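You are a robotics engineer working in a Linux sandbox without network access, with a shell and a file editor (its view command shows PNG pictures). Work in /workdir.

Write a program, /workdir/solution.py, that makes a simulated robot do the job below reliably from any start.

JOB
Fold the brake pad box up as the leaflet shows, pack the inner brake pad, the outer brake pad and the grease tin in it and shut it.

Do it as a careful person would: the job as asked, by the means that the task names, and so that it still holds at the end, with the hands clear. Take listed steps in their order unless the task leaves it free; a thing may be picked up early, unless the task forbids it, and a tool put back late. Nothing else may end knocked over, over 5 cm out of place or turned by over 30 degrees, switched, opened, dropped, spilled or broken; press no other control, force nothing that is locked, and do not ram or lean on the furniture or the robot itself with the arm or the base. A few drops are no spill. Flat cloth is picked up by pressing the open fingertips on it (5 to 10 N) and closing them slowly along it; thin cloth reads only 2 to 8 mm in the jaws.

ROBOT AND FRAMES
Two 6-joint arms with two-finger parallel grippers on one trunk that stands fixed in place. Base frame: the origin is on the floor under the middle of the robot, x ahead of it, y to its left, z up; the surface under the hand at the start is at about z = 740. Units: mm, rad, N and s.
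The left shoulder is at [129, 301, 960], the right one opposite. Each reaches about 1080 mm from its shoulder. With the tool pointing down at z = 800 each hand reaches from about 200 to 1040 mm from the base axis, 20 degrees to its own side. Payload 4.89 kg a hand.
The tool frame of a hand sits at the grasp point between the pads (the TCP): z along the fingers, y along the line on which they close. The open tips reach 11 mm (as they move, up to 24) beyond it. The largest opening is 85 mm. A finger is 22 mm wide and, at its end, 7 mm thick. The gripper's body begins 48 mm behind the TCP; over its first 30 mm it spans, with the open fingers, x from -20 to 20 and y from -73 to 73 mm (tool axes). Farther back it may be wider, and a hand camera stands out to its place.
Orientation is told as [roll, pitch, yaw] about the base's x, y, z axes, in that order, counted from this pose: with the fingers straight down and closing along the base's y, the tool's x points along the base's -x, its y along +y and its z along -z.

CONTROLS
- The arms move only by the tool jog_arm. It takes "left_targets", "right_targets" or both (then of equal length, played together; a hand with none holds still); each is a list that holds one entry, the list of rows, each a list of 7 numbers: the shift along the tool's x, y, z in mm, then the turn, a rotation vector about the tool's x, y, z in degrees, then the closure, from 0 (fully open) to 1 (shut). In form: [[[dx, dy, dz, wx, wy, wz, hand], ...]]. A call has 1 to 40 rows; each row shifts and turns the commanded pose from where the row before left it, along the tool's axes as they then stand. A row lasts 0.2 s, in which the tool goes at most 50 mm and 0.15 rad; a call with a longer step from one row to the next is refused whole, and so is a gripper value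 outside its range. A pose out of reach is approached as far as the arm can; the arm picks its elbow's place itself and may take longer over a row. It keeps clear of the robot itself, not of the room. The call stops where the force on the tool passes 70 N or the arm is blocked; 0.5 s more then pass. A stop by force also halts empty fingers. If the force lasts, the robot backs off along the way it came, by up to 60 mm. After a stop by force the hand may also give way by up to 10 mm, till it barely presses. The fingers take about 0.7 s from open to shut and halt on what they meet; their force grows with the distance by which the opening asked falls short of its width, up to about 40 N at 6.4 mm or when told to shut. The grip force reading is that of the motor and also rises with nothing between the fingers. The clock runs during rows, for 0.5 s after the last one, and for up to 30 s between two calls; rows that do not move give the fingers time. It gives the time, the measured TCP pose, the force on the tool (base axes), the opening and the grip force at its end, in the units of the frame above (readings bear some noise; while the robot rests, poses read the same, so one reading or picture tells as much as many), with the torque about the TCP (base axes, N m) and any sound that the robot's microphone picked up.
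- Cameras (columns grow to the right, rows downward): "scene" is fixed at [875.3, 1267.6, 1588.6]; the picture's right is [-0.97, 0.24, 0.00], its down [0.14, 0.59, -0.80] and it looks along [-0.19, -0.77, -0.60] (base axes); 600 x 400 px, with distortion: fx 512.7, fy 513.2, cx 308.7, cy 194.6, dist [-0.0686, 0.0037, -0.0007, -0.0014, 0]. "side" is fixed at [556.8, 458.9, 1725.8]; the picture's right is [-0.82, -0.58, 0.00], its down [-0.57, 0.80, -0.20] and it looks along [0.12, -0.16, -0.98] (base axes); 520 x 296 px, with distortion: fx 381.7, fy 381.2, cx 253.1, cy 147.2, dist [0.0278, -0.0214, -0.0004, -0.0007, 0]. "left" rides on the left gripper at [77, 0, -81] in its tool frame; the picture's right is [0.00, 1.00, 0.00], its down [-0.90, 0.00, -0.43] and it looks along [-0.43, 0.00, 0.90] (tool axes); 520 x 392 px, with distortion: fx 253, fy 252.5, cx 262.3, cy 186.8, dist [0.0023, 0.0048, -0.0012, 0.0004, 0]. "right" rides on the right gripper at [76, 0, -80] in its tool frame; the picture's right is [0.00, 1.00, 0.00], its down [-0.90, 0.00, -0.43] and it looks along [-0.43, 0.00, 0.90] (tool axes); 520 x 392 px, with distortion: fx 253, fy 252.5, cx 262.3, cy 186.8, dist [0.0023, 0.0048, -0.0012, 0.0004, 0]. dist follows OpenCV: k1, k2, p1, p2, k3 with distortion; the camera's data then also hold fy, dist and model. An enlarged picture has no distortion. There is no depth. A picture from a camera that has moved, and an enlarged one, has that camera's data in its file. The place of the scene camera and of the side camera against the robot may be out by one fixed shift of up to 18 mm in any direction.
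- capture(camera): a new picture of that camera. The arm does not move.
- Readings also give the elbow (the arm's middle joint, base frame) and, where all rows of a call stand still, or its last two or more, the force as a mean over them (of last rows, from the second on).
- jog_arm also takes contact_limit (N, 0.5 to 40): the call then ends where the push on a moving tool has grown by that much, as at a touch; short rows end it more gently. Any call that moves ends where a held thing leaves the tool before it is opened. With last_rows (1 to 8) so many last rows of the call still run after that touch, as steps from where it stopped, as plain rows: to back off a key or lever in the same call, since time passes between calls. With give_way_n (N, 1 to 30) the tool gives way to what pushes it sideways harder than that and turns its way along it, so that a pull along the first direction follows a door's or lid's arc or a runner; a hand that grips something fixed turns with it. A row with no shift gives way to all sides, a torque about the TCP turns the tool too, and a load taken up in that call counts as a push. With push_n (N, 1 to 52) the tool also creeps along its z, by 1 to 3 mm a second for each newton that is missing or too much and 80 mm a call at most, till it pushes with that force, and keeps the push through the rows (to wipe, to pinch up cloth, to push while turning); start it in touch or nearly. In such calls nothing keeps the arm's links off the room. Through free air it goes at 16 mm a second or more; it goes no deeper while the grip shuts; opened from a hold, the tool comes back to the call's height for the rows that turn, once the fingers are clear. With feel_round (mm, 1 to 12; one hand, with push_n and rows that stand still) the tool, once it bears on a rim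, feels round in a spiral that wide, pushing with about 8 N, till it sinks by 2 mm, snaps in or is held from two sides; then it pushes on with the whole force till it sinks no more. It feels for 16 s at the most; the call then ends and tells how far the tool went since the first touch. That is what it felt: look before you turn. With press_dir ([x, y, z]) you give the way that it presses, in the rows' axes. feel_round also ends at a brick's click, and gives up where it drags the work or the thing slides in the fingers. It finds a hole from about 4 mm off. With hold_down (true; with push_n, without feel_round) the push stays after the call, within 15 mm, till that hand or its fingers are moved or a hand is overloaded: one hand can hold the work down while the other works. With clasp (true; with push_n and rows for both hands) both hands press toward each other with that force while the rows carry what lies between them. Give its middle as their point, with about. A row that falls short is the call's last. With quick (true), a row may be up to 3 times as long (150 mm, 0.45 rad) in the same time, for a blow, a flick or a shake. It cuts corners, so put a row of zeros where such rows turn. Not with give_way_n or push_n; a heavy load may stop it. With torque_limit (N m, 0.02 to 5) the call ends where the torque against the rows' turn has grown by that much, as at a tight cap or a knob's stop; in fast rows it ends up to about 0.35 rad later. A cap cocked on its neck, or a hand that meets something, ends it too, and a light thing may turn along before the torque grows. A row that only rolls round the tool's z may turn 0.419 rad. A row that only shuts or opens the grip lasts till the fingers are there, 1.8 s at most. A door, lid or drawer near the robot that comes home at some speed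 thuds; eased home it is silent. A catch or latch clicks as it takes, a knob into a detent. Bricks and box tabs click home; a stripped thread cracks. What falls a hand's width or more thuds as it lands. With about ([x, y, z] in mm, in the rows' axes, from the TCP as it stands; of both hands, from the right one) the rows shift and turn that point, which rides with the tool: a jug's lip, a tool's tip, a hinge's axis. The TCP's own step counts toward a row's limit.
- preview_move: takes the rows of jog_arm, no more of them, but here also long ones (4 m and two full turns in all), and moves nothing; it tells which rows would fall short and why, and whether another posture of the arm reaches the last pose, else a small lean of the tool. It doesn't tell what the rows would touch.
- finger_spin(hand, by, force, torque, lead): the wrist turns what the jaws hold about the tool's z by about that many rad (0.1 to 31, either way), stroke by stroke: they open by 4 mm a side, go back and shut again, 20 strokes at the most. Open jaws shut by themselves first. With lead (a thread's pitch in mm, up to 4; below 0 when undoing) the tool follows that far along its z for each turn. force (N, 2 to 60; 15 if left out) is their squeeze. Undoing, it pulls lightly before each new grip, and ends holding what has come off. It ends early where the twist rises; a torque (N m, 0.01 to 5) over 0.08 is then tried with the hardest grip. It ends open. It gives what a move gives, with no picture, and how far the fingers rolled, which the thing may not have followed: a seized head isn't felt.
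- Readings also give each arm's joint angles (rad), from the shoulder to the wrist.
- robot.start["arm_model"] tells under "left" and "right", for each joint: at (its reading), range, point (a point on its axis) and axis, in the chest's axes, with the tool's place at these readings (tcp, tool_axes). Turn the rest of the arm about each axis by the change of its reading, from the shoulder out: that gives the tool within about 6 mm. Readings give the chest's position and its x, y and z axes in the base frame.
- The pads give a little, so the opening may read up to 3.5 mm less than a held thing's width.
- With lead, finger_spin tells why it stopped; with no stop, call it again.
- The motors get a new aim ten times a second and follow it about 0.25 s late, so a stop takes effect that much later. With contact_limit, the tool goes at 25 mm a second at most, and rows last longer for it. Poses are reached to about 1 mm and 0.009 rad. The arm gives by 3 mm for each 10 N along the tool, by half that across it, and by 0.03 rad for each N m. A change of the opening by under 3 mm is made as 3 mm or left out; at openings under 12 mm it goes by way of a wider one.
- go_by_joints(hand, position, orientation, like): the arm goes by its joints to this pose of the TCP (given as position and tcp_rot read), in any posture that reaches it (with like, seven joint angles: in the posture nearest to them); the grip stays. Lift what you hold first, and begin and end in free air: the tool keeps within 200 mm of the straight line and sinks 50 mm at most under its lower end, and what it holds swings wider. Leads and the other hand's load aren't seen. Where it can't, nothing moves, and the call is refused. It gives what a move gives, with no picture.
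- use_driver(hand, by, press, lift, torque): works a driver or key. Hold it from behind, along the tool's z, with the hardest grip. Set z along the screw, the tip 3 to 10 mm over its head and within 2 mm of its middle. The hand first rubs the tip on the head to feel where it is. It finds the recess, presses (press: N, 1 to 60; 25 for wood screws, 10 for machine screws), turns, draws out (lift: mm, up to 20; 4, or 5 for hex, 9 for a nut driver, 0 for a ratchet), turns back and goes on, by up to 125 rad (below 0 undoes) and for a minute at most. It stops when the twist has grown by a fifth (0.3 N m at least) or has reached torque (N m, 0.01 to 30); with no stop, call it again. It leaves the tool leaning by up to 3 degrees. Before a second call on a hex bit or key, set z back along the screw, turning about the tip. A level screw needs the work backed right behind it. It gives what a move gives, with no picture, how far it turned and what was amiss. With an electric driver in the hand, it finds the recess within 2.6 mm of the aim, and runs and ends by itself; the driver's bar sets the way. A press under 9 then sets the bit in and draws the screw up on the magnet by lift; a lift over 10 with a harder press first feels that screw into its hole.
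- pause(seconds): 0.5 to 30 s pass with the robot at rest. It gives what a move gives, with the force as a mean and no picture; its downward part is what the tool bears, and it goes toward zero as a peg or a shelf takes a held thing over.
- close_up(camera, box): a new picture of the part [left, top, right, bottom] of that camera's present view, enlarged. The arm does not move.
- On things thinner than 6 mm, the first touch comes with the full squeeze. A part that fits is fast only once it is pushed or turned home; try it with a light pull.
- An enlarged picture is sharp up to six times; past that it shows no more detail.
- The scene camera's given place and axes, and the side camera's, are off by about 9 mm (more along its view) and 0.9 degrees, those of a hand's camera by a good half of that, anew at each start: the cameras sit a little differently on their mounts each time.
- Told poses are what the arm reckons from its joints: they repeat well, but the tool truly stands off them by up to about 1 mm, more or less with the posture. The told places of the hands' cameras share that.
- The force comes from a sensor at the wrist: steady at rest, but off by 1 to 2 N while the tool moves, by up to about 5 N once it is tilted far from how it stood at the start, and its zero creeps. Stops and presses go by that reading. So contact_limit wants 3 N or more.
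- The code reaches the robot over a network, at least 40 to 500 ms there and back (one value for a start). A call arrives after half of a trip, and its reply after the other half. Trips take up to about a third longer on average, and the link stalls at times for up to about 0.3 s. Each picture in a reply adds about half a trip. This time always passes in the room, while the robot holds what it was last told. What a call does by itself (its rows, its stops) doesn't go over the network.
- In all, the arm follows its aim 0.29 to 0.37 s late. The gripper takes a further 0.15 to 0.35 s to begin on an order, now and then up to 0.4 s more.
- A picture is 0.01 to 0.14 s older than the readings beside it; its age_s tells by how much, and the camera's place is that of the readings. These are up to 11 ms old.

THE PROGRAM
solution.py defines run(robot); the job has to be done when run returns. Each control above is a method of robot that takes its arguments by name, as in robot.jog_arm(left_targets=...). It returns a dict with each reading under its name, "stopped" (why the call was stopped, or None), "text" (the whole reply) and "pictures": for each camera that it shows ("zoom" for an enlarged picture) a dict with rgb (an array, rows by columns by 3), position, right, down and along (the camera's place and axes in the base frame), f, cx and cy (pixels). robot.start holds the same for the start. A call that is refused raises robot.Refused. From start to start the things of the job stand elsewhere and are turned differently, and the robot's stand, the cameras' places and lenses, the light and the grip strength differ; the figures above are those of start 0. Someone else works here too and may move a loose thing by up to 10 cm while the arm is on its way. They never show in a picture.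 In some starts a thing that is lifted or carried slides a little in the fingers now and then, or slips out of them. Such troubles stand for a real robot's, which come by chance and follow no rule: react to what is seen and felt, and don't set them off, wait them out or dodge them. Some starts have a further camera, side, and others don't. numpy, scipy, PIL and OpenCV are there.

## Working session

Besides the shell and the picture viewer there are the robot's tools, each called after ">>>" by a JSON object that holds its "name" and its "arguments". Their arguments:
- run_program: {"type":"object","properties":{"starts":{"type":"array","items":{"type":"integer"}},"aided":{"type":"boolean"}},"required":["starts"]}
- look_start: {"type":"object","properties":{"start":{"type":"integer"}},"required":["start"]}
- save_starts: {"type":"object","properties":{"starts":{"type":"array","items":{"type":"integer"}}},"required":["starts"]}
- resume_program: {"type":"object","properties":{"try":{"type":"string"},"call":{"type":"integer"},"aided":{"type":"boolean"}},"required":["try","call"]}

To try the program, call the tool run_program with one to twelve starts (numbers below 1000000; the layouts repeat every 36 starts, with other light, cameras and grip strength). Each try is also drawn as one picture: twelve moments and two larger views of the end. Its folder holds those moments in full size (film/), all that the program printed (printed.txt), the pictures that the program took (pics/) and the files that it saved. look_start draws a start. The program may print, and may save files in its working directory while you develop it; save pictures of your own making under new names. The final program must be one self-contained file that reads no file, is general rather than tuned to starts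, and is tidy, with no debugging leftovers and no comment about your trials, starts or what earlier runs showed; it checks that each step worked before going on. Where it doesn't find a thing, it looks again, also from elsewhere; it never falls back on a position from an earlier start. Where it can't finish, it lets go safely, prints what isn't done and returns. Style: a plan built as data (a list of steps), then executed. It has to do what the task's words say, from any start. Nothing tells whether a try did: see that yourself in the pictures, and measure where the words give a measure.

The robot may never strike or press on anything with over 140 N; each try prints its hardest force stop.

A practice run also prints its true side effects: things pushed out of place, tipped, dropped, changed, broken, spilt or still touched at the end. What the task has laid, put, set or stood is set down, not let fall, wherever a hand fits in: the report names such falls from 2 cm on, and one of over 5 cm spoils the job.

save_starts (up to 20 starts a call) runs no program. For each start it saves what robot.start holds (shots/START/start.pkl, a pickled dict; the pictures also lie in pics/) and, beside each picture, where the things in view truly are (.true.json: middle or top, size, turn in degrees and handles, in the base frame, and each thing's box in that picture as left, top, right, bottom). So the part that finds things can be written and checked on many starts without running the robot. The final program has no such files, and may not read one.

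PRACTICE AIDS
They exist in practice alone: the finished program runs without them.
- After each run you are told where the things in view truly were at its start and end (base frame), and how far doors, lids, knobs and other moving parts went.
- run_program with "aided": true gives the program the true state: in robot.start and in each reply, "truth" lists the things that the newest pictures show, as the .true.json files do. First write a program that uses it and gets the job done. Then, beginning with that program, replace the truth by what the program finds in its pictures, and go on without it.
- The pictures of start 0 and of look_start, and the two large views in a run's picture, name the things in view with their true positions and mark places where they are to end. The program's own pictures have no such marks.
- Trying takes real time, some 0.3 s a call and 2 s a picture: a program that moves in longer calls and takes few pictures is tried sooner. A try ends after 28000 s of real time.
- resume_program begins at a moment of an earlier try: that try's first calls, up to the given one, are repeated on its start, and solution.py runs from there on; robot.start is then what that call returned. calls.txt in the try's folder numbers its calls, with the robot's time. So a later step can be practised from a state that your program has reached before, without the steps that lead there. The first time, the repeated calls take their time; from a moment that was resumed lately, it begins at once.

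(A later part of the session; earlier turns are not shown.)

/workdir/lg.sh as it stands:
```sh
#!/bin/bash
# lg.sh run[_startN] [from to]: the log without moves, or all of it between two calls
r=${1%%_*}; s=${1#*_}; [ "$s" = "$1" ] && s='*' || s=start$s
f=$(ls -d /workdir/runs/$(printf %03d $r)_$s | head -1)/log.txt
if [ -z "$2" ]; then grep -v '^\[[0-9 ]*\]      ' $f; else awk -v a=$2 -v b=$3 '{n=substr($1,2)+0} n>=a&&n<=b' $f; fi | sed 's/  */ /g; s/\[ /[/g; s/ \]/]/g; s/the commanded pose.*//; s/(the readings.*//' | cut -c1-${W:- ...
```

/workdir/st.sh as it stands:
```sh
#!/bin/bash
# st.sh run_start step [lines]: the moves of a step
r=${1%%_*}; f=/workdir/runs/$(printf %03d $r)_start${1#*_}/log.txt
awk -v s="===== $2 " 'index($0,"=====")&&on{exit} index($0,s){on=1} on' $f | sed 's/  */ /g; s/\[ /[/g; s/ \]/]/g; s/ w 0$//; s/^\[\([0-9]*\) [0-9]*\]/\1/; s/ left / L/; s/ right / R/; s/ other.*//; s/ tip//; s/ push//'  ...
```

```bash
cd /workdir; ./st.sh 103_73 1 45 | cut -c1-200; echo; ./st.sh 103_140 1 100 | grep -v '^[0-9]* [LR][0-9]' | cut -c1-200; echo; ./st.sh 103_69 5 22 | cut -c1-200
```

```text
4 ===== 1 slide the blank within reach
4 work_place Place(origin=array([551.7, 218. , 740.]), yaw=np.float64(129.08076087313438)) cpu 2.0
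6 L13 [-242.7 30.2 98.2] aim [-243.2 30.5 98.1] [-0.8 0.5 0.6]
7 sight_thing [778.7 229. 740.] 35.0 score 0.87 from [778.7 230. 740.] 30.0
8 label ('outer brake pad', np.float32(0.6407665))
8 thing outer brake pad [778.7 229. 740.] 35.0 err [-0.3 -2.] 0.0
9 L20 [-205. 79.4 44.2] aim [-204.5 79.7 44.] [-0. 0.8 0.1]
10 L1 [-205. 79.4 44.3] aim [-204.5 79.7 44.] [-0.2 0.7 0.]
11 L3 [-205. 79.8 43.5] aim [-204.5 79.7 44.] [-0. 0.1 -0.1]
12 L6 [-204.8 79.9 -1.5] aim [-204.5 79.7 -1.] [-0.4 0.6 -0.3]
13 L1 [-204.8 79.8 -1.4] aim [-204.5 79.7 -1.] [0. 0.5 -0.2]
14 L4 [-204.6 79.9 28.3] aim [-204.5 79.7 29.] [-0.4 0.3 3.4]
15 L2 [-244.4 54.8 29.] aim [-244.5 54.3 29.] [-0.2 0.4 2.7]
16 L3 [-244.5 53.7 29.2] aim [-244.5 54.3 29.] [-0.9 0.1 2.7]
18 TROUBLE the outer brake pad meets something on its way down ['carry_out', 'do', 'make_room', 'clear_away', 'set_down', 'let_down']
19 L8 [-244.9 54.2 85.1] aim [-244.8 53.4 85.] [0.4 0. 0.]
20 L2 [-216.9 89.3 29.1] aim [-216.5 89.2 29.] [1. 0.2 -0.1]
21 L3 [-216.1 88.6 29.] aim [-216.5 89.2 29.] [1. 0.2 0.]
23 TROUBLE the outer brake pad meets something on its way down ['carry_out', 'carry_out', 'recover', 'let_go', 'set_down', 'let_down']
24 L8 [-216.4 89.7 85.4] aim [-216. 88.5 85.] [-0.2 0. 0.8]
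25 L2 [-216.6 89. 28.9] aim [-216.4 89.7 29.] [-0.5 0. -0.3]
26 L3 [-215.6 89.7 29.] aim [-216.4 89.7 29.] [-0. 0.3 0.]
28 TROUBLE the outer brake pad meets something on its way down ['carry_out', 'carry_out', 'recover', 'let_go', 'set_down', 'let_down']
29 L8 [-215.9 90.4 84.4] aim [-215.8 89.5 85.] [-0.1 -0. 0.3]
30 L2 [-215.8 90.2 29.7] aim [-215.9 90.4 29.] [-0.3 -0.2 -0.1]
31 L3 [-215.8 90. 28.4] aim [-215.9 90.4 29.] [-0.3 -0.2 -0.1]
33 TROUBLE the outer brake pad meets something on its way down ['carry_out', 'carry_out', 'recover', 'let_go', 'set_down', 'let_down']
34 L8 [-215.8 90.7 84.8] aim [-216. 90. 85.] [0.3 0. 0.7]
35 L2 [-216.8 90.4 29.4] aim [-215.8 90.7 29.] [-0.1 -0. 0.]
36 L3 [-215.2 90.8 28.8] aim [-215.8 90.7 29.] [-0. -0.4 0.1]
38 TROUBLE the outer brake pad meets something on its way down ['carry_out', 'carry_out', 'recover', 'let_go', 'set_down', 'let_down']
39 L8 [-214.2 91.3 84.5] aim [-215.7 90.9 85.] [0.2 0.4 0.5]
40 L2 [-215. 90.9 29.5] aim [-214.2 91.3 29.] [-0.1 0.3 0.3]
41 L3 [-213.9 91. 28.7] aim [-214.2 91.3 29.] [0. 0.4 0.]
43 TROUBLE the outer brake pad meets something on its way down ['carry_out', 'carry_out', 'recover', 'let_go', 'set_down', 'let_down']
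44 L8 [-213.9 90.7 84.9] aim [-214.2 90.6 85.] [-0.4 0. 0.5]
45 L2 [-214.4 90.6 29.3] aim [-213.9 90.7 29.] [-0.1 -0.2 -0.2]
46 L3 [-214.1 90.6 29.2] aim [-213.9 90.7 29.] [-0.1 -0.3 0.]
48 TROUBLE the outer brake pad meets something on its way down ['carry_out', 'carry_out', 'recover', 'let_go', 'set_down', 'let_down']
49 L8 [-213.4 91.1 84.5] aim [-213.9 90.6 85.] [-0.2 0.2 0.4]
50 L2 [-213.8 90.9 29.5] aim [-213.4 91.1 29.] [0.3 0.5 -0.1]
51 L3 [-213. 91.4 28.4] aim [-213.4 91.1 29.] [0.2 0.4 -0.2]
53 TROUBLE the outer brake pad meets something on its way down ['carry_out', 'carry_out', 'recover', 'let_go', 'set_down', 'let_down']
54 L8 [-212.8 91.5 84.2] aim [-213.4 91.2 85.] [0.1 -0.6 0.3]
55 L2 [-213.2 90.8 29.8] aim [-212.8 91.5 29.] [-0.2 0.1 0.1]

4 ===== 1 slide the blank within reach
4 work_place Place(origin=array([613.7, 183.5, 740.]), yaw=np.float64(113.0053551536241)) cpu 4.4
7 sight_thing [882.7 273.5 740.] 110.0 score 0.88 from [883.7 274.5 740.] 110.0
8 label ('outer brake pad', np.float32(0.62615037))
8 sight_thing [982.7 356.5 740.] 153.0 score 0.62 from [979.7 358.5 740.] 160.0
9 label ('inner brake pad', np.float32(0.5779919))
9 thing inner brake pad [982.7 356.5 740.] 153.0 err [1.7 -5.5] 0.0
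9 work_place Place(origin=array([613.7, 183.5, 740.]), yaw=np.float64(113.0053551536241)) cpu 4.9
11 sight_thing [883.7 272.5 740.] 109.0 score 0.87 from [882.7 273.5 740.] 110.0
12 label ('outer brake pad', np.float32(0.6298585))
12 thing outer brake pad [883.7 272.5 740.] 109.0 err [2.7 -6.5] -1.0
24 work_place Place(origin=array([613.7, 183.5, 740.]), yaw=np.float64(113.0053551536241)) cpu 4.5
26 sight_thing [685.7 254.5 740.] 0.0 score 0.71 from [685.7 253.5 740.] 0.0
26 thing grease tin [685.7 254.5 740.] 0.0 err [-6.3 -2.5] 81.0
33 TROUBLE stopped in row 9 (left hand): the held thing Lthe tool; the comman ['clear_away', 'set_down', 'travel', 'follow', 'play']
33 why ['stopped in row 9 (left hand): the held thing Lthe tool; the commanded pose is now the measured one'] gap [278.]
33 Lat [638.3 -86.4 769.5] local [-500.7 381.5 29.5] z [0.01, 0.0, -1.0] roll [49.] slack [303.] [0.2 -0.2 -0.3]
33 Rat [379.9 -369.5 1079.6] local [-660.3 730. 339.6] z [-0.0, -0.0, -1.0] roll [-15.] slack [25.] [0.2 -0.2 -0.1]
36 see share 1.00 moved 13.5 box [794.5 510.1] 113.0 err [-3.1 5.2] 0.0 | 
36 work_place Place(origin=array([634.5, 190.1, 740.]), yaw=np.float64(113.04371227364831)) cpu 4.7
36 slide ['left'] 15 [794.5 510.1] 113 -> [704.9 330.9] 113
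50 see share 1.00 moved 21.3 box [732.9 373.] 111.3 err [-4.1 6.] 0.3 | 
50 work_place Place(origin=array([612.9, 173. , 740.]), yaw=np.float64(111.30199347588211)) cpu 4.6
50 slide ['left'] 15 [732.9 373.] 111 -> [632.1 205.] 111
67 see share 0.92 moved 45.7 box [676.1 260.] 107.6 err [6.5 -6.3] 0.6 | 
67 work_place Place(origin=array([596.1, 180. , 740.]), yaw=np.float64(107.60991019576295)) cpu 4.3
67 slide ['left'] 15 [676.1 260.] 108 -> [580.1 164.] 108
83 see share 0.91 moved 30.4 box [620.7 194.4] 106.6 err [6.6 -7.] -0.4 | 
83 work_place Place(origin=array([620.7, 194.4, 740.]), yaw=np.float64(106.58491958795813)) cpu 2.6

120 ===== 5 fold in the Lears
122 L11 [34.3 1.2 59.8] aim [33.2 -0. 60.5] [-0.3 0.1 -0.2]
123 L3 [33.3 -0.2 60.7] aim [33.2 -0. 60.5] [-0.4 -0.2 -0.4]
124 L7 [33.1 0.1 11.1] aim [33.2 -0. 10.5] [0.4 0.3 -0.1]
125 L4 [33.3 0. 3.6] aim [33.2 -0. 2.5] [-0.1 -0.3 -2.4]
126 L2 [33.3 0. 2.8] aim [33.2 -0. -3.6] [-2. -2.2 -14.1]
128 see share 0.99 moved 1.1 box [633.7 150.6] 123.9 err [0.7 -0.] -0.1 | ls=97/95 lfe=-44/-44 lbe=-44/-44 rs=97/95 rfe=-44/-44 rbe=-44/-44
129 R26 [-130.6 -0.5 107.6] aim [-130. -0. 107.] [-0.4 -0.1 -0.7]
130 R3 [-130.1 -0.5 106.8] aim [-130. -0. 107.] [-0.8 -0.7 -0.9]
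131 R6 [-130.1 0.1 62.1] aim [-130. -0. 62.] [0.5 0.2 0.1]
132 L3 [33.6 0.5 2.6] aim [36. 3.7 -11.2] [2.8 3.7 -28.4]
133 L1 [33.6 0.6 2.6] aim [35.1 2.2 -11.2] [-0.8 -0.8 -30.3]
134 R11 [-127.5 -61.5 17.9] aim [-127.4 -61.4 7.] [0.1 -6. -21.1]
135 TROUBLE stopped in row 5 (right hand): the force on the tool changed by as muc ['<lambda>', 'crease', 'perform', 'go', 'play']
135 why ["stopped in row 5 (right hand): the force on the tool changed by as much as was asked; the commanded pose now lies on the row's line, as far 
135 Lat [614.7 178.2 743.3] local [33.5 0.3 3.3] z [0.13, -0.18, -0.98] roll [-41.] slack [271.] [2.1 0.6 -4.9]
135 Rat [771. 85. 757.9] local [-131. -77.5 17.9] z [0.0, -0.01, -1.0] roll [-97.] slack [95.] [-0.6 0.5 -1.7]
136 R7 [-129.8 -77.5 83.] aim [-131. -77.5 85.] [1.1 0.1 0.7]
137 L8 [33.6 0.2 83.8] aim [33.5 0.2 85.] [0.3 0.2 0.5]
140 see share 0.98 moved 0.1 box [633.6 150.6] 123.9 err [0.7 -0.] -0.1 | ls=94/95 lfe=-43/-44 lbe=-44/-44 rs=97/95 rfe=-44/-44 rbe=-44/-44
142 L11 [34. 0.8 59.1] aim [33.2 -0. 60.5] [0.1 0. -0.1]
143 L3 [33.1 -0.1 61.] aim [33.2 -0. 60.5] [0.2 -0.1 0.]
```

View /workdir/runs/103_start73/film.png

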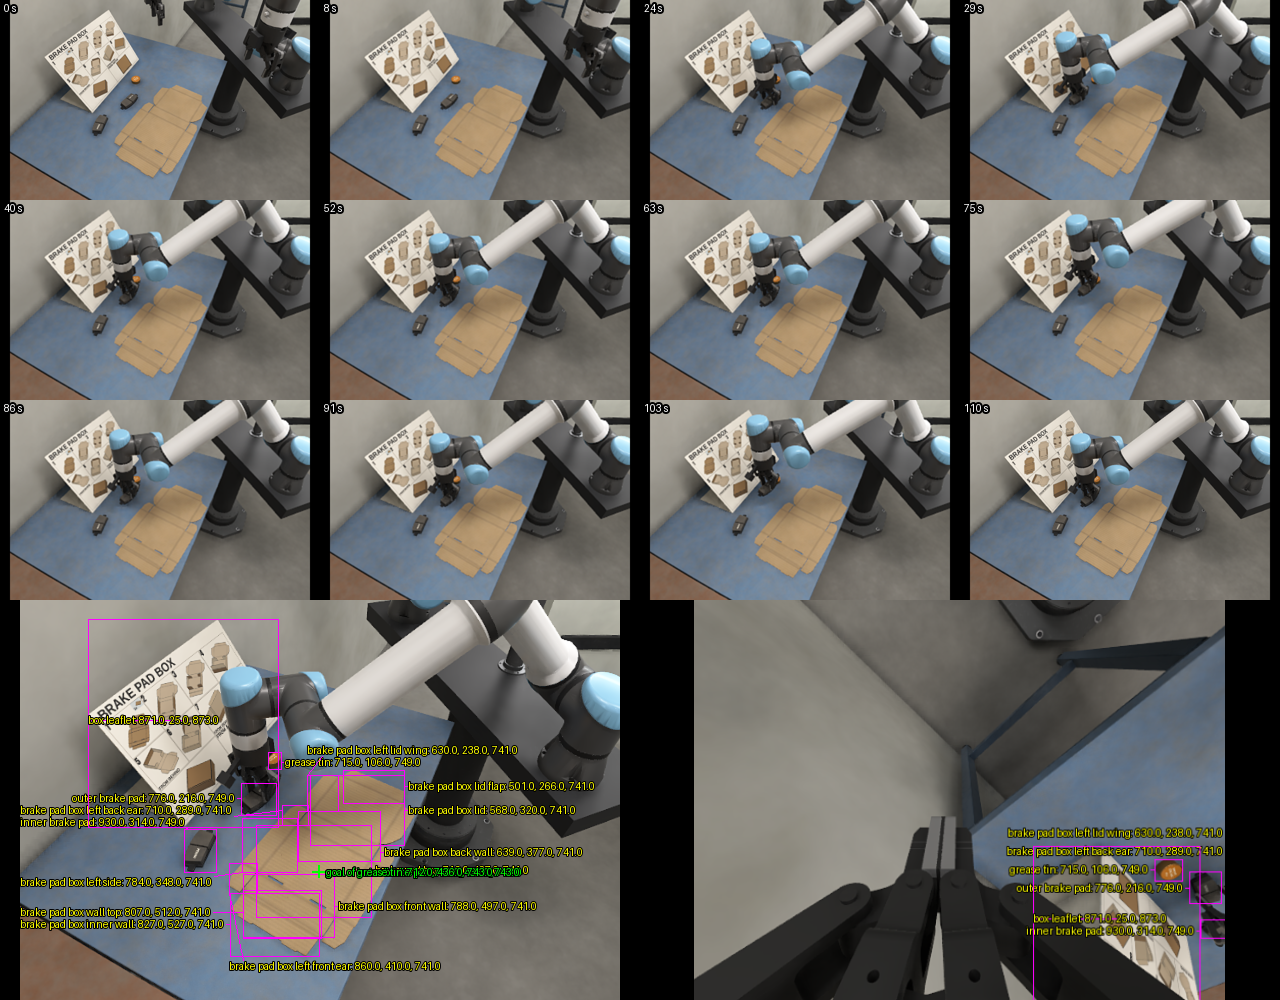

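```bash
cd /workdir; tail -5 tmp/fuzz36.out tmp/fuzz72.out tmp/fuzz108.out; grep -c FAIL tmp/fuzz*.out; cat src/g_job.py
```

```text
tmp/fuzz0.out:0
tmp/fuzz36.out:0
tmp/fuzz72.out:0


# ---------------------------------------------------------------- the job

OVERVIEWS = [{'left': (vec(x, left, 1090), tool(-X, -X, lean)), 'right': (vec(x, right, 1090), tool(-X, -X, lean))}
             for x, left, right, lean in ((480, 350, -150, 0), (560, 520, 100, 10), (560, 100, -320, 10))]
OVERDRAW = 1.2
# Where a camera best stands: on a cone of some angle about an axis of the box frame.
FROM_ABOVE, ASLANT, FROM_BEHIND, FROM_LOW = (Z, 0), (Z, 22), (vec(0, .7, 1), 0), (Z, 52)


class Job:
    def __init__(self, robot):
        self.robot, self.arms, self.room = robot, Arms(robot), Room()
        self.cameras = {name: Camera(5, .5) if name in HANDS else Camera(12, .9) for name in robot.start['pictures']}
        self.pressing, self.held = set(), {}
        self.creased, self.named, self.packed, self.done, self.tried = [], set(), [], [], []

    # ------------------------------------------------------------ getting about

    def route(self, hand, pose, winding=False):
        """A free way to the pose, or None; the other hand makes way if it has nothing to do."""
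        arms, other = self.arms, OTHER[hand]

        def leg(start, goal):
            return plan_route(self.room, hand, start, goal, arms.posture(other).balls[0], self.held.get(hand), winding)[1]

        def plan():
            direct = leg(arms.aim[hand], pose)
            if direct or hand in self.held:
                return direct
            legs = leg(arms.aim[hand], REST[hand]), leg(REST[hand], pose)
            return legs[0] + legs[1] if all(legs) else None
        arms.aim[hand] = arms.pose(hand)
        near = between(Posture(hand, *stack([pose])).balls, arms.posture(other).balls)[0] < 30
        poses = None if near and self.is_idle(other) else plan()
        if poses is None and self.is_idle(other):
            self.part(other)
            poses = plan()
        return poses

    def follow(self, hand, poses):
        if poses is None:
            raise Trouble(f'the {hand} arm has no free way')
        if hand not in self.held:
            self.arms.closure[hand] = 1.
        self.arms.play({hand: poses})

    def travel(self, hand, pose):
        self.follow(hand, self.route(hand, pose) or self.route(hand, pose, winding=True))

    def part(self, hand):
        """Send a hand to its rest; where the arms bar each other's way, they first edge apart."""
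        arms, room = self.arms, self.room
        for mover in 3 * (hand, OTHER[hand]):
            if self.is_idle(hand) and self.is_idle(mover):
                arms.aim[mover], other = arms.pose(mover), arms.posture(OTHER[mover]).balls[0]
                poses = (plan_route(room, mover, arms.aim[mover], REST[mover], other)[1]
                         or side_step(room, mover, arms.aim[mover], other))
                if poses:
                    self.follow(mover, poses)

    def is_idle(self, hand):
        return hand not in self.pressing and hand not in self.held and not self.is_resting(hand)

    def is_resting(self, hand):
        return np.linalg.norm(self.arms.pose(hand)[0] - REST[hand][0]) < 20

    def rest(self, hand):
        if not self.is_resting(hand):
            self.travel(hand, REST[hand])

    def approach(self, hand, pose, above=45, width=0):
        """Come down on a pose from above, stopping at any touch on the way."""
        if self.is_idle(OTHER[hand]):
            self.part(OTHER[hand])
        self.travel(hand, (pose[0] + above * Z, pose[1]))
        self.arms.open(hand, width)
        self.arms.true_up(hand)
        self.arms.go(hand, (*pose, 8), limit=6)

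    def press_on(self, hand, pose, force):
        """Set a hand's fingertips down at the pose and bear on what is there."""
        self.approach(hand, (pose[0] + 6 * Z, pose[1]), above=50)
        self.pressing.add(hand)
        self.arms.nudge(hand, -8 * Z, 2)
        self.arms.settle(hand, -force * Z, Z)
        if self.arms.push(hand)[2] > -force / 2 or abs(self.arms.pose(hand)[0][2] - pose[0][2]) > 6:
            raise Trouble(f'the {hand} hand came down at the wrong height')

    def lift_off(self, hand):
        if -self.arms.push(hand)[2] > 12:
            self.arms.settle(hand, -4 * Z, rounds=1)
        self.arms.go(hand, *[(self.arms.aim[hand][0] + up * Z, self.arms.aim[hand][1], step)
                             for up, step in ((8, 4), (60, 20))])
        self.pressing.discard(hand)

    def slide(self, contacts, places, force):
        """Draw something through the places with fingertips that bear on it."""
        def tips(place):
            return {hand: resting_on(place.to_base(spot), R) for hand, (spot, R) in contacts.items()}
        for hand in HANDS:
            if hand not in contacts:
                self.rest(hand)
        for hand, pose in tips(places[0]).items():
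            self.press_on(hand, pose, force)
        for i in range(0, len(places) - 1, 2):
            start, end = tips(places[i]), tips(places[min(i + 2, len(places) - 1)])
            rows = int(max(np.linalg.norm(end[hand][0] - start[hand][0]) for hand in contacts) / 6) + 1
            self.arms.play({hand: [(self.arms.aim[hand][0] + (end[hand][0] - start[hand][0]) * (k + 1) / rows, R)
                                   for k in range(rows)] for hand, (_, R) in contacts.items()})
            for hand in contacts:
                if np.hypot(*self.arms.push(hand)[:2]) > force + 4:
                    raise Trouble('the slide met something')
                self.arms.settle(hand, -force * Z, Z, rounds=1)
        for hand in contacts:
            self.lift_off(hand)

    # ------------------------------------------------------------ looking

    def capture(self, camera):
        picture = self.robot.capture(camera=camera)['pictures'][camera]
        return View(picture, self.cameras[camera], [self.arms.posture(hand).balls[0] for hand in HANDS])

    def go_look(self, hands, points, distance, cost=None, others=None):
        """Take one of these hands to where it sees the points well; gives that hand."""
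        middle, ways = points.mean(0), []
        for hand in hands:
            def price(eyes, Rs):
                return angle_to(Rs, self.arms.pose(hand)[1]) / 20 + (cost(eyes, Rs) if cost else slant(eyes - middle, Z) / 2)
            idle = len(hands) > 1 and self.is_idle(OTHER[hand])
            other = RESTING[OTHER[hand]] if idle else self.arms.posture(OTHER[hand]).balls
            balls = other if others is None else np.concatenate([other, others])
            ways += [(*way, hand) for way in viewpoints(self.room, hand, points, balls, distance, price)]
        for _, pose, hand in sorted(ways, key=lambda way: -way[0]):
            if len(hands) > 1 and self.is_idle(OTHER[hand]):
                self.rest(OTHER[hand])
            poses = self.route(hand, pose)
            if poses:
                self.follow(hand, poses)
                return hand
        raise Trouble('no hand can get a view')

    def box_points(self):
        return self.room.card()[1::7]

    def see_box(self, view, guesses=(), unsure=(), least=.75):
        """Update the box's place and the unsure creases from a view; gives how far it has moved."""
        room = self.room
        found = sight_box(view, room.box, [room.angles, *guesses], self.creased, unsure)
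        if found.share < least:
            raise Trouble("the box isn't seen where it should be")
        moved = np.linalg.norm(found.place.to_base(RIMS['floor']) - room.box.to_base(RIMS['floor']), axis=-1).max()
        room.box = found.place
        room.angles.update({name: found.angles[name] for name in unsure})
        return moved

    def look_at_box(self, hands=HANDS, guesses=(), unsure=(), sight=FROM_ABOVE):
        """Find the box with a hand's camera, from other sides and from farther off if need be."""
        box, (axis, slope), eyes_before = self.room.box, sight, []
        for distance, least in ((340, .85), (380, .85), (430, .75), (480, .6)):
            def cost(eyes, Rs):
                return abs(slant(eyes - box.origin, box.axes @ axis) - slope) / 2 + sum(
                    np.maximum(200 - np.linalg.norm(eyes - eye, axis=1), 0) / 5 for eye in eyes_before)
            view = self.capture(self.go_look(hands, self.box_points(), distance, cost))
            try:
                return self.see_box(view, guesses, unsure, least)
            except Trouble:
                eyes_before.append(view.position)
        raise Trouble("the box isn't found")

    def survey(self):
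        """Find the blank, the table, the leaflet and the three things."""
        for poses in [{}] + OVERVIEWS:
            for hand, pose in poses.items():
                self.travel(hand, pose)
            if self.take_in({name: self.capture(name) for name in self.cameras}):
                return
        raise Trouble("the blank, the table, the leaflet and the parts aren't all seen")

    def take_in(self, views):
        room, near = self.room, [views[hand] for hand in HANDS]
        fixed = [view for name, view in views.items() if name not in HANDS]
        rough, score = max((find_blank([view]) for view in views.values()), key=lambda match: match[1])
        box = max((sight_box(view, rough, [FLAT]) for view in near), key=lambda sighting: sighting.share)
        if score < .6 or box.share < .6:
            return False
        for view in fixed:
            view.camera.error = np.zeros(6)
            apparent = sight_box(view, box.place, [FLAT]).place
            view.camera.error[:3] = (box.place.origin - apparent.origin) @ view.told_axes
            fit_outline([view] + near, box.place, FLAT, cameras=[view.camera])
        table, table_score = find_table([views['scene']] + near, box.place)
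        leaflet, leaflet_score = find_leaflet(views['scene'], table)
        if table_score < .3 or leaflet_score < .1:
            return False
        room.box, room.table, room.leaflet = box.place, table, leaflet
        for solid, names in ((PAD, (INNER, OUTER)), (TIN, (GREASE,))):
            places = []
            for view in [views['scene']] + list(views.values()):
                for place in self.spot(view, solid, table.origin, 500):
                    if all(np.linalg.norm(place.origin - known.origin) > 42 for known in places):
                        places.append(place)
            room.things.update(zip(names, places))
        return len(room.things) == len(SOLIDS)

    def spot(self, view, solid, middle, half):
        """Places on the table or in the box at which the view shows such a thing, but for packed ones."""
        room = self.room
        ignored = [room.leaflet.to_base(LEAFLET_CORNERS)]
        berths = [room.box.to_base(BERTHS[name][0]) for name in self.packed]
        return [place for place in spot_things(view, solid, middle * (1, 1, 0) + TABLE_Z * Z, half, ignored)
                if room.from_table_edge(place.origin) > 10
                and all(np.linalg.norm(place.origin - berth) > 25 for berth in berths)]

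    def look_at_thing(self, name):
        """Find a thing exactly, near where it was or else wherever a camera shows one."""
        room, solid = self.room, SOLIDS[name]

        def leads():
            yield room.things[name].origin, 220
            if solid is PAD and name not in self.named:
                yield room.things[name].origin, 220
            yield room.things[name].origin, 380
            for camera in self.cameras.keys() - set(HANDS):
                for hand in HANDS:
                    self.rest(hand)
                for place in self.spot(self.capture(camera), solid, room.table.origin, 500):
                    yield place.origin, 260
            for x in (0, -280, 280):
                yield room.table.to_base(x * X), 450
        for middle, distance in leads():
            around = middle + raised([distance * .3 * heading(t)[:2] for t in range(0, 360, 45)], 0)
            hand = self.go_look(HANDS, around, distance)
            view = self.capture(hand)
            places = self.spot(view, solid, middle, int(.8 * distance))
            for place in sorted(places, key=lambda place: np.linalg.norm(place.origin - middle)):
                in_box = (abs(room.box.to_local(place.origin)[:2]) < (91, 74)).all()
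                place, score = sight_thing(view, solid, Place(place.origin + in_box * CARD * Z, place.yaw))
                if score > .55 and (solid is TIN or self.name_pad(hand, view, place) == name):
                    room.things[name] = place
                    return
        raise Trouble(f"the {name} isn't found")

    def name_pad(self, hand, view, place):
        """Read a pad's label in a close-up and note its place under that name."""
        uv = view.project(np.concatenate(placed(PAD, place)))
        box = np.clip([*(uv.min(0) - 6), *(uv.max(0) + 6)], 0, np.tile(view.seen.shape[::-1], 2))
        zoom = self.robot.close_up(camera=hand, box=[int(k) for k in box])['pictures']['zoom']
        name, lead = read_label(View(zoom, self.cameras[hand], []), place)
        things, other = self.room.things, OUTER if name == INNER else INNER
        if lead < .04 or name in self.packed:
            return None
        if other in things and not self.named and (np.linalg.norm(things[other].origin - place.origin)
                                                   < np.linalg.norm(things[name].origin - place.origin)):
            things[other] = things[name]
        things[name], self.named = place, {INNER, OUTER}
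        return name

    def calibrate(self):
        """Learn how the hands' cameras sit, from views of the flat blank from several sides."""
        room, views = self.room, []
        for hand in HANDS:
            self.rest(OTHER[hand])
            before = []

            def cost(eyes, Rs):
                return slant(eyes - room.box.origin, Z) / 4 - np.min([
                    np.minimum(angle_to(Rs, R), 150) / 4 + np.minimum(np.linalg.norm(eyes - eye, axis=1), 250) / 12
                    for eye, R in before] or [0], axis=0)
            for _ in range(3):
                views.append(self.capture(self.go_look([hand], self.box_points(), 340, cost)))
                before.append((views[-1].position, self.arms.pose(hand)[1]))
        self.see_box(views[-1])
        cameras = [self.cameras[hand] for hand in HANDS]
        found = fit_outline(views, room.box, FLAT, cameras=cameras, reaches=(18, 12, 5, 3))
        if found.share < .85:
            for camera in cameras:
                camera.error = np.zeros(6)
            raise Trouble("the views of the blank don't agree")
        for camera in cameras:
            camera.known = True
        room.box = found.place

    # ------------------------------------------------------------ making room

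    def choosers(self):
        """The ways to do each of the steps that are still to come."""
        angles, choosers = dict(self.room.angles), [Shutter()]
        for step in PLAN:
< truncated lines 295-329 >
....slide(box_presses(room, drawn, turning, self.packed), drawn, 30 if self.packed else 15)
        room.box = end
        self.look_at_box()

    def clear_away(self, name, keep_off):
        """Set a thing down off these points, unless it turns out to lie elsewhere."""
        was = self.room.things[name].origin
        self.look_at_thing(name)
        if np.linalg.norm(self.room.things[name].origin - was) < 30:
            self.draw_near(name)
            hand, grasp, pose = clearing(self.room, name, keep_off)
            self.pick_up(name, hand, grasp)
            self.set_down(hand, pose)

    def draw_near(self, name):
        """Slide a thing that can't be grasped where it lies."""
        for _ in range(4):
            if best_grasp(self.room, name, self.room.things[name]) > 4:
                return
            contacts, places = thing_slide(self.room, name)
            self.slide(contacts, places, 9 if SOLIDS[name] is PAD else 6)
            self.room.things[name] = places[-1]
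            self.look_at_thing(name)
        raise Trouble(f'the {name} stays out of reach')

    # ------------------------------------------------------------ folding

    def perform(self, hand, actions, shift=0):
        """Carry out a fold's actions while the other hand holds the box.

        shift is how far from its seen place the card was felt to be; it is given back.
        """
        arms, box = self.arms, self.room.box
        give = arms.posture(hand).compliance()

        def path(moves):
            return [(box.to_base(tip) + shift + give @ box.axes @ push, box.axes @ R, step) for tip, R, step, push in moves]
        for kind, group in itertools.groupby(actions, type):
            action, *more = group
            if kind is Move:
                arms.go(hand, *path([action] + more))
            elif kind is Sweep:
                arms.go(hand, *path(action.moves), limit=action.limit)
            elif kind is Lift:
                shift = self.lift_edge(hand, action)
            elif kind is Shove:
                self.shove(hand, action.end, shift)
            elif kind is Seat:
                self.seat(hand, action.moves, shift)
            elif kind is Dwell:
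                arms.wait(action.seconds)
            elif kind is Brace:
                arms.settle(OTHER[hand], box.axes @ action.push)
            elif kind is Feel:
                along = None if action.along is None else box.axes @ action.along
                shift = shift + arms.settle(hand, box.axes @ action.push, along)
                if np.linalg.norm(shift) > 10:
                    raise Trouble("the finger doesn't meet the card where it should")
            elif kind is Press:
                arms.settle(hand, box.axes @ action.push, Z)
                arms.wait(action.seconds)
                if not action.low < box.to_local(arms.pose(hand)[0])[2] < action.high:
                    raise Trouble("the fold doesn't go home")
        return shift

    def lift_edge(self, hand, lift):
        """Gives how far from its seen place the edge was felt."""
        arms, box = self.arms, self.room.box
        out, touch = box.axes @ lift.out, box.to_base(moves_of(lift.moves)[-1].tip)

        def stays_on(moves, shift):
            self.perform(hand, moves, shift)
            return -arms.push(hand) @ out > 3
        for firmer in (0, .7, 1.4, 2.1):
            shift = self.perform(hand, lift.moves) - firmer * out
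            felt = (arms.pose(hand)[0] - touch) @ out * out
            if all(stays_on(moves, shift) for moves in lift.stages):
                self.perform(hand, lift.rest, shift)
                return felt
            self.perform(hand, lift.rest[-1:], shift)
        raise Trouble('the edge keeps slipping off the finger')

    def shove(self, hand, end, shift):
        """The finger lifts a little as it pushes, so that the tabs ride over the floor."""
        arms, box = self.arms, self.room.box
        give, arms.clicks = arms.posture(hand).compliance(), 0
        for _ in range(16):
            _, back, up = arms.push(hand) @ box.axes
            if box.to_local(arms.pose(hand)[0] - shift)[1] < end:
                return
            if back < -32:
                break
            arms.nudge(hand, -2.5 * box.axes[:, 1] + give @ Z * np.clip(-.15 * back - up, -4, 6), 1.5)
        raise Trouble('the inner wall jams')

    def seat(self, hand, stroke, shift):
        for _ in range(3):
            self.perform(hand, stroke, shift)
            if -self.arms.push(hand) @ self.room.box.axes[:, 1] < 10:
                raise Trouble('the inner wall has slipped from the finger')
            if self.arms.clicks >= 2:
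                return

    def choose(self, chooser, wanted=4):
        """The best way to do a step here; the box is moved first if none has the wanted margin."""
        room = self.room
        if min(chooser.best(room, room.box)[0], on_table(room, room.box, [chooser])) < wanted:
            self.make_room()
        way = chooser.best(room, room.box, tried=self.tried)
        if way[0] < 0:
            raise Trouble('the hands have no room for this step')
        return way[1:]

    def crease(self, step):
        room = self.room
        hand, actions, hold = self.choose(Chooser(step.fold, room.angles))
        holder = OTHER[hand]
        self.tried.append((hand, tuple(actions[0].R[:, 0])))
        self.press_on(holder, room.box.pose(hold), 15)
        if self.look_at_box([hand]) > 12:
            raise Trouble('the box has been moved')
        self.creased += [name for name in step.leaves if name not in self.creased]
        self.approach(hand, room.box.pose(actions[0][:2]))
        self.pressing.add(hand)
        self.perform(hand, actions[1:])
        self.pressing.discard(hand)
        before, room.angles = room.angles, {**room.angles, **step.leaves}
        self.rest(hand)
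        self.lift_off(holder)
        self.look_at_box([holder], [before], step.wanted, step.sight)

    # ------------------------------------------------------------ packing and shutting

    def pick_up(self, name, hand, grasp):
        arms = self.arms
        self.rest(OTHER[hand])
        self.approach(hand, grasp, width=GRASP_OPENING)
        arms.open(hand, 0)
        if not 40 < arms.opening(hand) < 50:
            arms.open(hand, GRASP_OPENING)
            raise Trouble(f"the {name} isn't in the jaws")
        self.held[hand] = name
        arms.nudge(hand, (CARRY_HEIGHT + 30 * (grasp[0][2] > TABLE_Z)) * Z, 8)

    def check_grip(self, hand):
        if not 40 < self.arms.opening(hand) < 50:
            raise Trouble(f'the {self.held[hand]} has left the jaws')

    def let_down(self, hand, tip, R):
        """Lower what a hand holds till it stands with its foot at the tip's height, and let go."""
        arms = self.arms
        arms.true_up(hand)
        self.check_grip(hand)
        arms.probe(hand, tip - 2 * Z, R, 5)
        if arms.pose(hand)[0][2] > tip[2] + 13:
            raise Trouble(f'the {self.held[hand]} meets something on its way down')
        self.check_grip(hand)
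        arms.open(hand, arms.opening(hand) + 7)
        self.room.things[self.held.pop(hand)] = Place(tip + Z, bearing(R[:, 0]))
        arms.nudge(hand, 70 * Z, 12)

    def set_down(self, hand, pose):
        self.travel(hand, lifted(pose))
        self.let_down(hand, *pose)

    def pack(self, name):
        room, arms = self.room, self.arms
        self.look_at_thing(name)
        self.draw_near(name)
        hand, grasp, doorstep, berth = packing(room, name)
        self.pick_up(name, hand, grasp)
        self.travel(hand, lifted(doorstep))
        stops = [room.box.to_local(doorstep[0]) + 80 * Z, berth[0] + 80 * Z, berth[0]]
        crossing = Posture(hand, *room.box.pose(stack([(tip, berth[1]) for tip in stops]))).balls
        watcher = self.go_look([OTHER[hand]], self.box_points(), 340, others=crossing)
        if self.see_box(self.capture(watcher)) > 15:
            raise Trouble('the box has been moved')
        self.check_grip(hand)
        (tip, _), (low, R) = arms.pose(hand), room.box.pose(berth)
        arms.go(hand, *[(over * (1, 1, 0) + (TABLE_Z + CROSS_HEIGHT) * Z, R, step) for over, step in ((tip, 12), (low, 25))])
        self.let_down(hand, low - Z, R)
        arms.go(hand, (tip + 45 * Z, R, 25))
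        place, score = sight_thing(self.capture(watcher), SOLIDS[name], Place(low, bearing(R[:, 0])))
        if score < .4:
            raise Trouble(f"the {name} isn't seen in its place in the box")
        del room.things[name]
        self.packed.append(name)

    def shut(self):
        room, arms = self.room, self.arms
        self.look_at_box()
        swinger, = self.choose(Shutter(), 0)
        tucker = OTHER[swinger]
        self.rest(swinger)
        self.approach(tucker, room.box.pose(FLAP_WAIT[:2]))
        self.pressing.add(tucker)
        self.approach(swinger, room.box.pose(LID_WAIT[:2]), above=20)
        self.pressing.add(swinger)
        if self.see_box(self.capture(tucker)) > 10:
            raise Trouble('the box has been moved')

        def path(moves):
            return [room.box.pose(move[:3]) for move in moves]
        arms.go(tucker, *path(BACKSTOP))
        arms.go(swinger, *path(LID_SWING), limit=10)
        arms.go(tucker, *path(FLAP_REACH))
        arms.play({swinger: [move[:2] for move in path(LID_TUCK)], tucker: [move[:2] for move in path(FLAP_TUCK)]}, 20)
        arms.go(tucker, *path([flap_finger(-130, 70)]))
        arms.go(swinger, *path(LID_PRESS), limit=8)
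        arms.wait(6)
        self.lift_off(swinger)
        self.pressing.clear()
        before, room.angles = room.angles, {**room.angles, **SHUT}
        self.look_at_box(guesses=[before], unsure=SHUT, sight=FROM_LOW)
        if room.angles['back wall'] + room.angles['lid'] < 174:
            raise Trouble('the lid stands ajar')

    # ------------------------------------------------------------ trouble

    def back_off(self):
        """Take the load off both hands and draw them up out of the work."""
        arms = self.arms
        self.pressing.clear()
        for hand in 2 * sorted(HANDS, key=lambda hand: np.linalg.norm(arms.push(hand))):
            tip, R = arms.pose(hand)
            if hand in self.held and not 40 < arms.opening(hand) < 50:
                self.room.things[self.held.pop(hand)] = Place(tip * (1, 1, 0) + TABLE_Z * Z, bearing(R[:, 0]))
            if tip[2] < TABLE_Z + 80:
                with contextlib.suppress(Trouble):
                    arms.go(hand, (tip, R, 4), (tip + (TABLE_Z + 85 - tip[2]) * Z, R, 12))

    def let_go(self):
        """Get out of the work, and set down on the table what is held."""
        self.back_off()
        for hand, name in list(self.held.items()):
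            ways = parkings(self.room, name, hand, self.arms.pose(hand), self.room.card())
            pose = next((pose for _, pose in ways if self.route(hand, lifted(pose))), None)
            if pose is None:
                raise Trouble(f'there is no free place for the {name}')
            self.set_down(hand, pose)

    def recover(self, step):
        """Get clear, and see how the box now lies and how far the step's creases have come."""
        self.let_go()
        if self.room.table is not None:
            unsure = [name for name in {**step.leaves, **step.wanted} if name in self.creased]
            self.look_at_box(HANDS, [{**self.room.angles, **step.leaves}], unsure, step.sight)

    def leave(self):
        self.let_go()
        for hand in HANDS:
            self.rest(hand)


# ---------------------------------------------------------------- the plan

Step = namedtuple('Step', 'name do wanted fold leaves sight', defaults=({}, None, {}, FROM_ABOVE))
SHUT = {'back wall': 88, 'lid': 92, 'flap': 85}


def folding(name, fold_, leaves, wanted, sight=ASLANT):
    """A step that makes a fold, the angles that it should leave, and the ranges that count as done."""
    step = Step(name, lambda job: job.crease(step), wanted, fold_, leaves, sight)
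    return step


def side_up(s):
    side = SIDE_NAME[s]
    return folding(f'fold up the {side}side', side_fold(s),
                   {side + 'side': 95, side + 'front ear': -44, side + 'back ear': -44}, {side + 'side': (84, 112)})


def ears_in(s):
    side = SIDE_NAME[s]
    return folding(f'fold in the {side}ears', ear_fold(s), {side + 'side': 92, side + 'front ear': 87, side + 'back ear': 87},
                   {side + 'side': (82, 105), side + 'front ear': (65, 125), side + 'back ear': (65, 125)})


def wing_in(s):
    wing = SIDE_NAME[s] + 'wing'
    return folding(f"fold the lid's {wing}", wing_fold(s), {wing: 96}, {wing: (92, 110)})


def pack_step(name):
    return Step(f'pack the {name}', lambda job: job.pack(name))


PLAN = [
    Step('find the blank and the parts', Job.survey),
    Step('slide the blank within reach', Job.make_room),
    Step("learn how the hands' cameras sit", Job.calibrate),
    side_up(-1), side_up(1), ears_in(-1), ears_in(1),
    folding('fold up the front wall and roll it over the ears', front_fold(),
            {'front wall': 90, 'wall top': 90, 'inner wall': 90}, {'front wall': (82, 100)}),
    wing_in(-1), wing_in(1),
    folding("fold the lid's flap", flap_fold(), {'flap': 60}, {'flap': (44, 80)}, FROM_BEHIND),
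    folding('crease the lid', lid_lift(), {'lid': 18}, {'lid': (11, 45)}, FROM_BEHIND),
    folding('raise the back wall', back_fold(), {'back wall': 32, 'lid': 22},
            {'back wall': (18, 70), 'lid': (5, 60)}, FROM_BEHIND),
    Step('make sure of room for shutting', lambda job: job.choose(Shutter(), 10)),
    pack_step(INNER), pack_step(OUTER), pack_step(GREASE),
    Step('shut the lid and tuck in its flap', Job.shut, {'back wall': (80, 100), 'lid': (83, 105)},
         leaves=SHUT, sight=FROM_LOW),
]
ATTEMPTS = 8


def carry_out(job, step):
    """Try a step till it is seen to have worked; gives what went wrong last, or None."""
    job.tried.clear()
    troubled = False
    for _ in range(ATTEMPTS):
        try:
            if troubled:
                job.recover(step)
            troubled = False
            step.do(job)
            amiss = [name for name, (low, high) in step.wanted.items() if not low <= job.room.angles[name] <= high]
            if not amiss:
                return None
            reason = ', '.join(f'the {name} stands at {job.room.angles[name]:.0f} degrees' for name in amiss)
        except Exception as trouble:
            reason, troubled = str(trouble), True
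        print(f'{step.name}: {reason}')
    return reason


def run(robot):
    job = Job(robot)
    for step in PLAN:
        if carry_out(job, step):
            print('Not done:', '; '.join(left.name for left in PLAN if left.name not in job.done))
            break
        job.done.append(step.name)
    else:
        print('The box is folded, packed and shut.')
    with contextlib.suppress(Trouble, robot.Refused):
        job.leave()tail: option used in invalid context -- 5
```

```bash
cd /workdir; ./lg.sh 103_73 10 26
```

```text
[10 20] left 1 tip [-205. 79.4 44.3] aim [-204.5 79.7 44.] push [-0.2 0.7 0.] other [0.3 0.2 0.1] w 62
[11 22] left 3 tip [-205. 79.8 43.5] aim [-204.5 79.7 44.] push [-0. 0.1 -0.1] other [0.3 0.2 -0.2] w 62
[12 24] left 6 tip [-204.8 79.9 -1.5] aim [-204.5 79.7 -1.] push [-0.4 0.6 -0.3] other [0.4 0.5 0.1] w 62
[13 26] left 1 tip [-204.8 79.8 -1.4] aim [-204.5 79.7 -1.] push [0. 0.5 -0.2] other [0.4 0.5 0.1] w 45
[14 28] left 4 tip [-204.6 79.9 28.3] aim [-204.5 79.7 29.] push [-0.4 0.3 3.4] other [0.6 0.1 0.] w 45
[15 30] left 2 tip [-244.4 54.8 29.] aim [-244.5 54.3 29.] push [-0.2 0.4 2.7] other [-0.1 0.3 0.] w 45
[16 31] left 3 tip [-244.5 53.7 29.2] aim [-244.5 54.3 29.] push [-0.9 0.1 2.7] other [0.3 0.5 0.] w 45
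[18 35] TROUBLE the outer brake pad meets something on its way down ['carry_out', 'do', 'make_room', 'clear_away', 'set_down', 'let_down']
[19 37] left 8 tip [-244.9 54.2 85.1] aim [-244.8 53.4 85.] push [0.4 0. 0.] other [0.2 0.4 -0.1] w 41
[20 39] left 2 tip [-216.9 89.3 29.1] aim [-216.5 89.2 29.] push [1. 0.2 -0.1] other [0.1 0.7 -0.2] w 41
[21 40] left 3 tip [-216.1 88.6 29.] aim [-216.5 89.2 29.] push [1. 0.2 0.] other [0.4 0.6 -0.4] w 41
[23 44] TROUBLE the outer brake pad meets something on its way down ['carry_out', 'carry_out', 'recover', 'let_go', 'set_down', 'let_down']
[24 47] left 8 tip [-216.4 89.7 85.4] aim [-216. 88.5 85.] push [-0.2 0. 0.8] other [0.2 0.6 -0.1] w 41
[25 48] left 2 tip [-216.6 89. 28.9] aim [-216.4 89.7 29.] push [-0.5 0. -0.3] other [0.3 0.3 0.] w 41
[26 50] left 3 tip [-215.6 89.7 29.] aim [-216.4 89.7 29.] push [-0. 0.3 0.] other [0.1 0.8 0.1] w 41
```

```bash
cd /workdir; ls -la tmp/fuzz*.out; ps aux | grep -c fuzz; for f in tmp/fuzz36.out tmp/fuzz72.out; do echo $f; wc -l $f; grep -E 'FAIL|gap|\[' $f | head; done; ls runs/103_start73; sed -n 1,40p runs/103_start73/calls.txt | cut -c1-220; cat lg.sh
```

```text
-rw-r--r-- 1 agent agent 2642 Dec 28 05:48 tmp/fuzz0.out
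-rw-r--r-- 1 agent agent 2724 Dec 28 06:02 tmp/fuzz36.out
-rw-r--r-- 1 agent agent    0 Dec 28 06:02 tmp/fuzz72.out
3
tmp/fuzz36.out
36 tmp/fuzz36.out
tmp/fuzz72.out
0 tmp/fuzz72.out
calls.txt
cap001.pkl
cap002.pkl
cap003.pkl
cap004.pkl
cap007.pkl
film
film.png
log.txt
pics
printed.txt
solution.py
state00.pkl
state01.pkl
1 0.1 s capture
2 0.6 s capture
3 0.8 s capture
4 1.0 s capture
5 8.0 s jog_arm
6 11.5 s jog_arm
7 11.7 s capture
8 12.0 s close_up
9 18.2 s jog_arm
10 20.1 s jog_arm
11 21.5 s jog_arm
12 24.1 s jog_arm
13 26.3 s jog_arm
14 27.9 s jog_arm
15 29.5 s jog_arm
16 30.9 s jog_arm
17 33.5 s jog_arm
18 34.7 s pause
19 37.2 s jog_arm
20 39.0 s jog_arm
21 40.4 s jog_arm
22 43.0 s jog_arm
23 44.2 s pause
24 46.6 s jog_arm
25 48.4 s jog_arm
26 49.9 s jog_arm
27 52.3 s jog_arm
28 53.5 s pause
29 55.9 s jog_arm
30 57.7 s jog_arm
31 59.1 s jog_arm
32 61.7 s jog_arm
33 62.8 s pause
34 65.3 s jog_arm
35 67.0 s jog_arm
36 68.5 s jog_arm
37 71.0 s jog_arm
38 72.1 s pause
39 74.5 s jog_arm
40 76.3 s jog_arm
#!/bin/bash
# lg.sh run[_startN] [from to]: the log without moves, or all of it between two calls
r=${1%%_*}; s=${1#*_}; [ "$s" = "$1" ] && s='*' || s=start$s
f=$(ls -d /workdir/runs/$(printf %03d $r)_$s | head -1)/log.txt
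if [ -z "$2" ]; then grep -v '^\[[0-9 ]*\]      ' $f; else awk -v a=$2 -v b=$3 '{n=substr($1,2)+0} n>=a&&n<=b' $f; fi | sed 's/  */ /g; s/\[ /[/g; s/ \]/]/g; s/the commanded pose.*//; s/(the readings.*//' | cut -c1-${W:-230}
```

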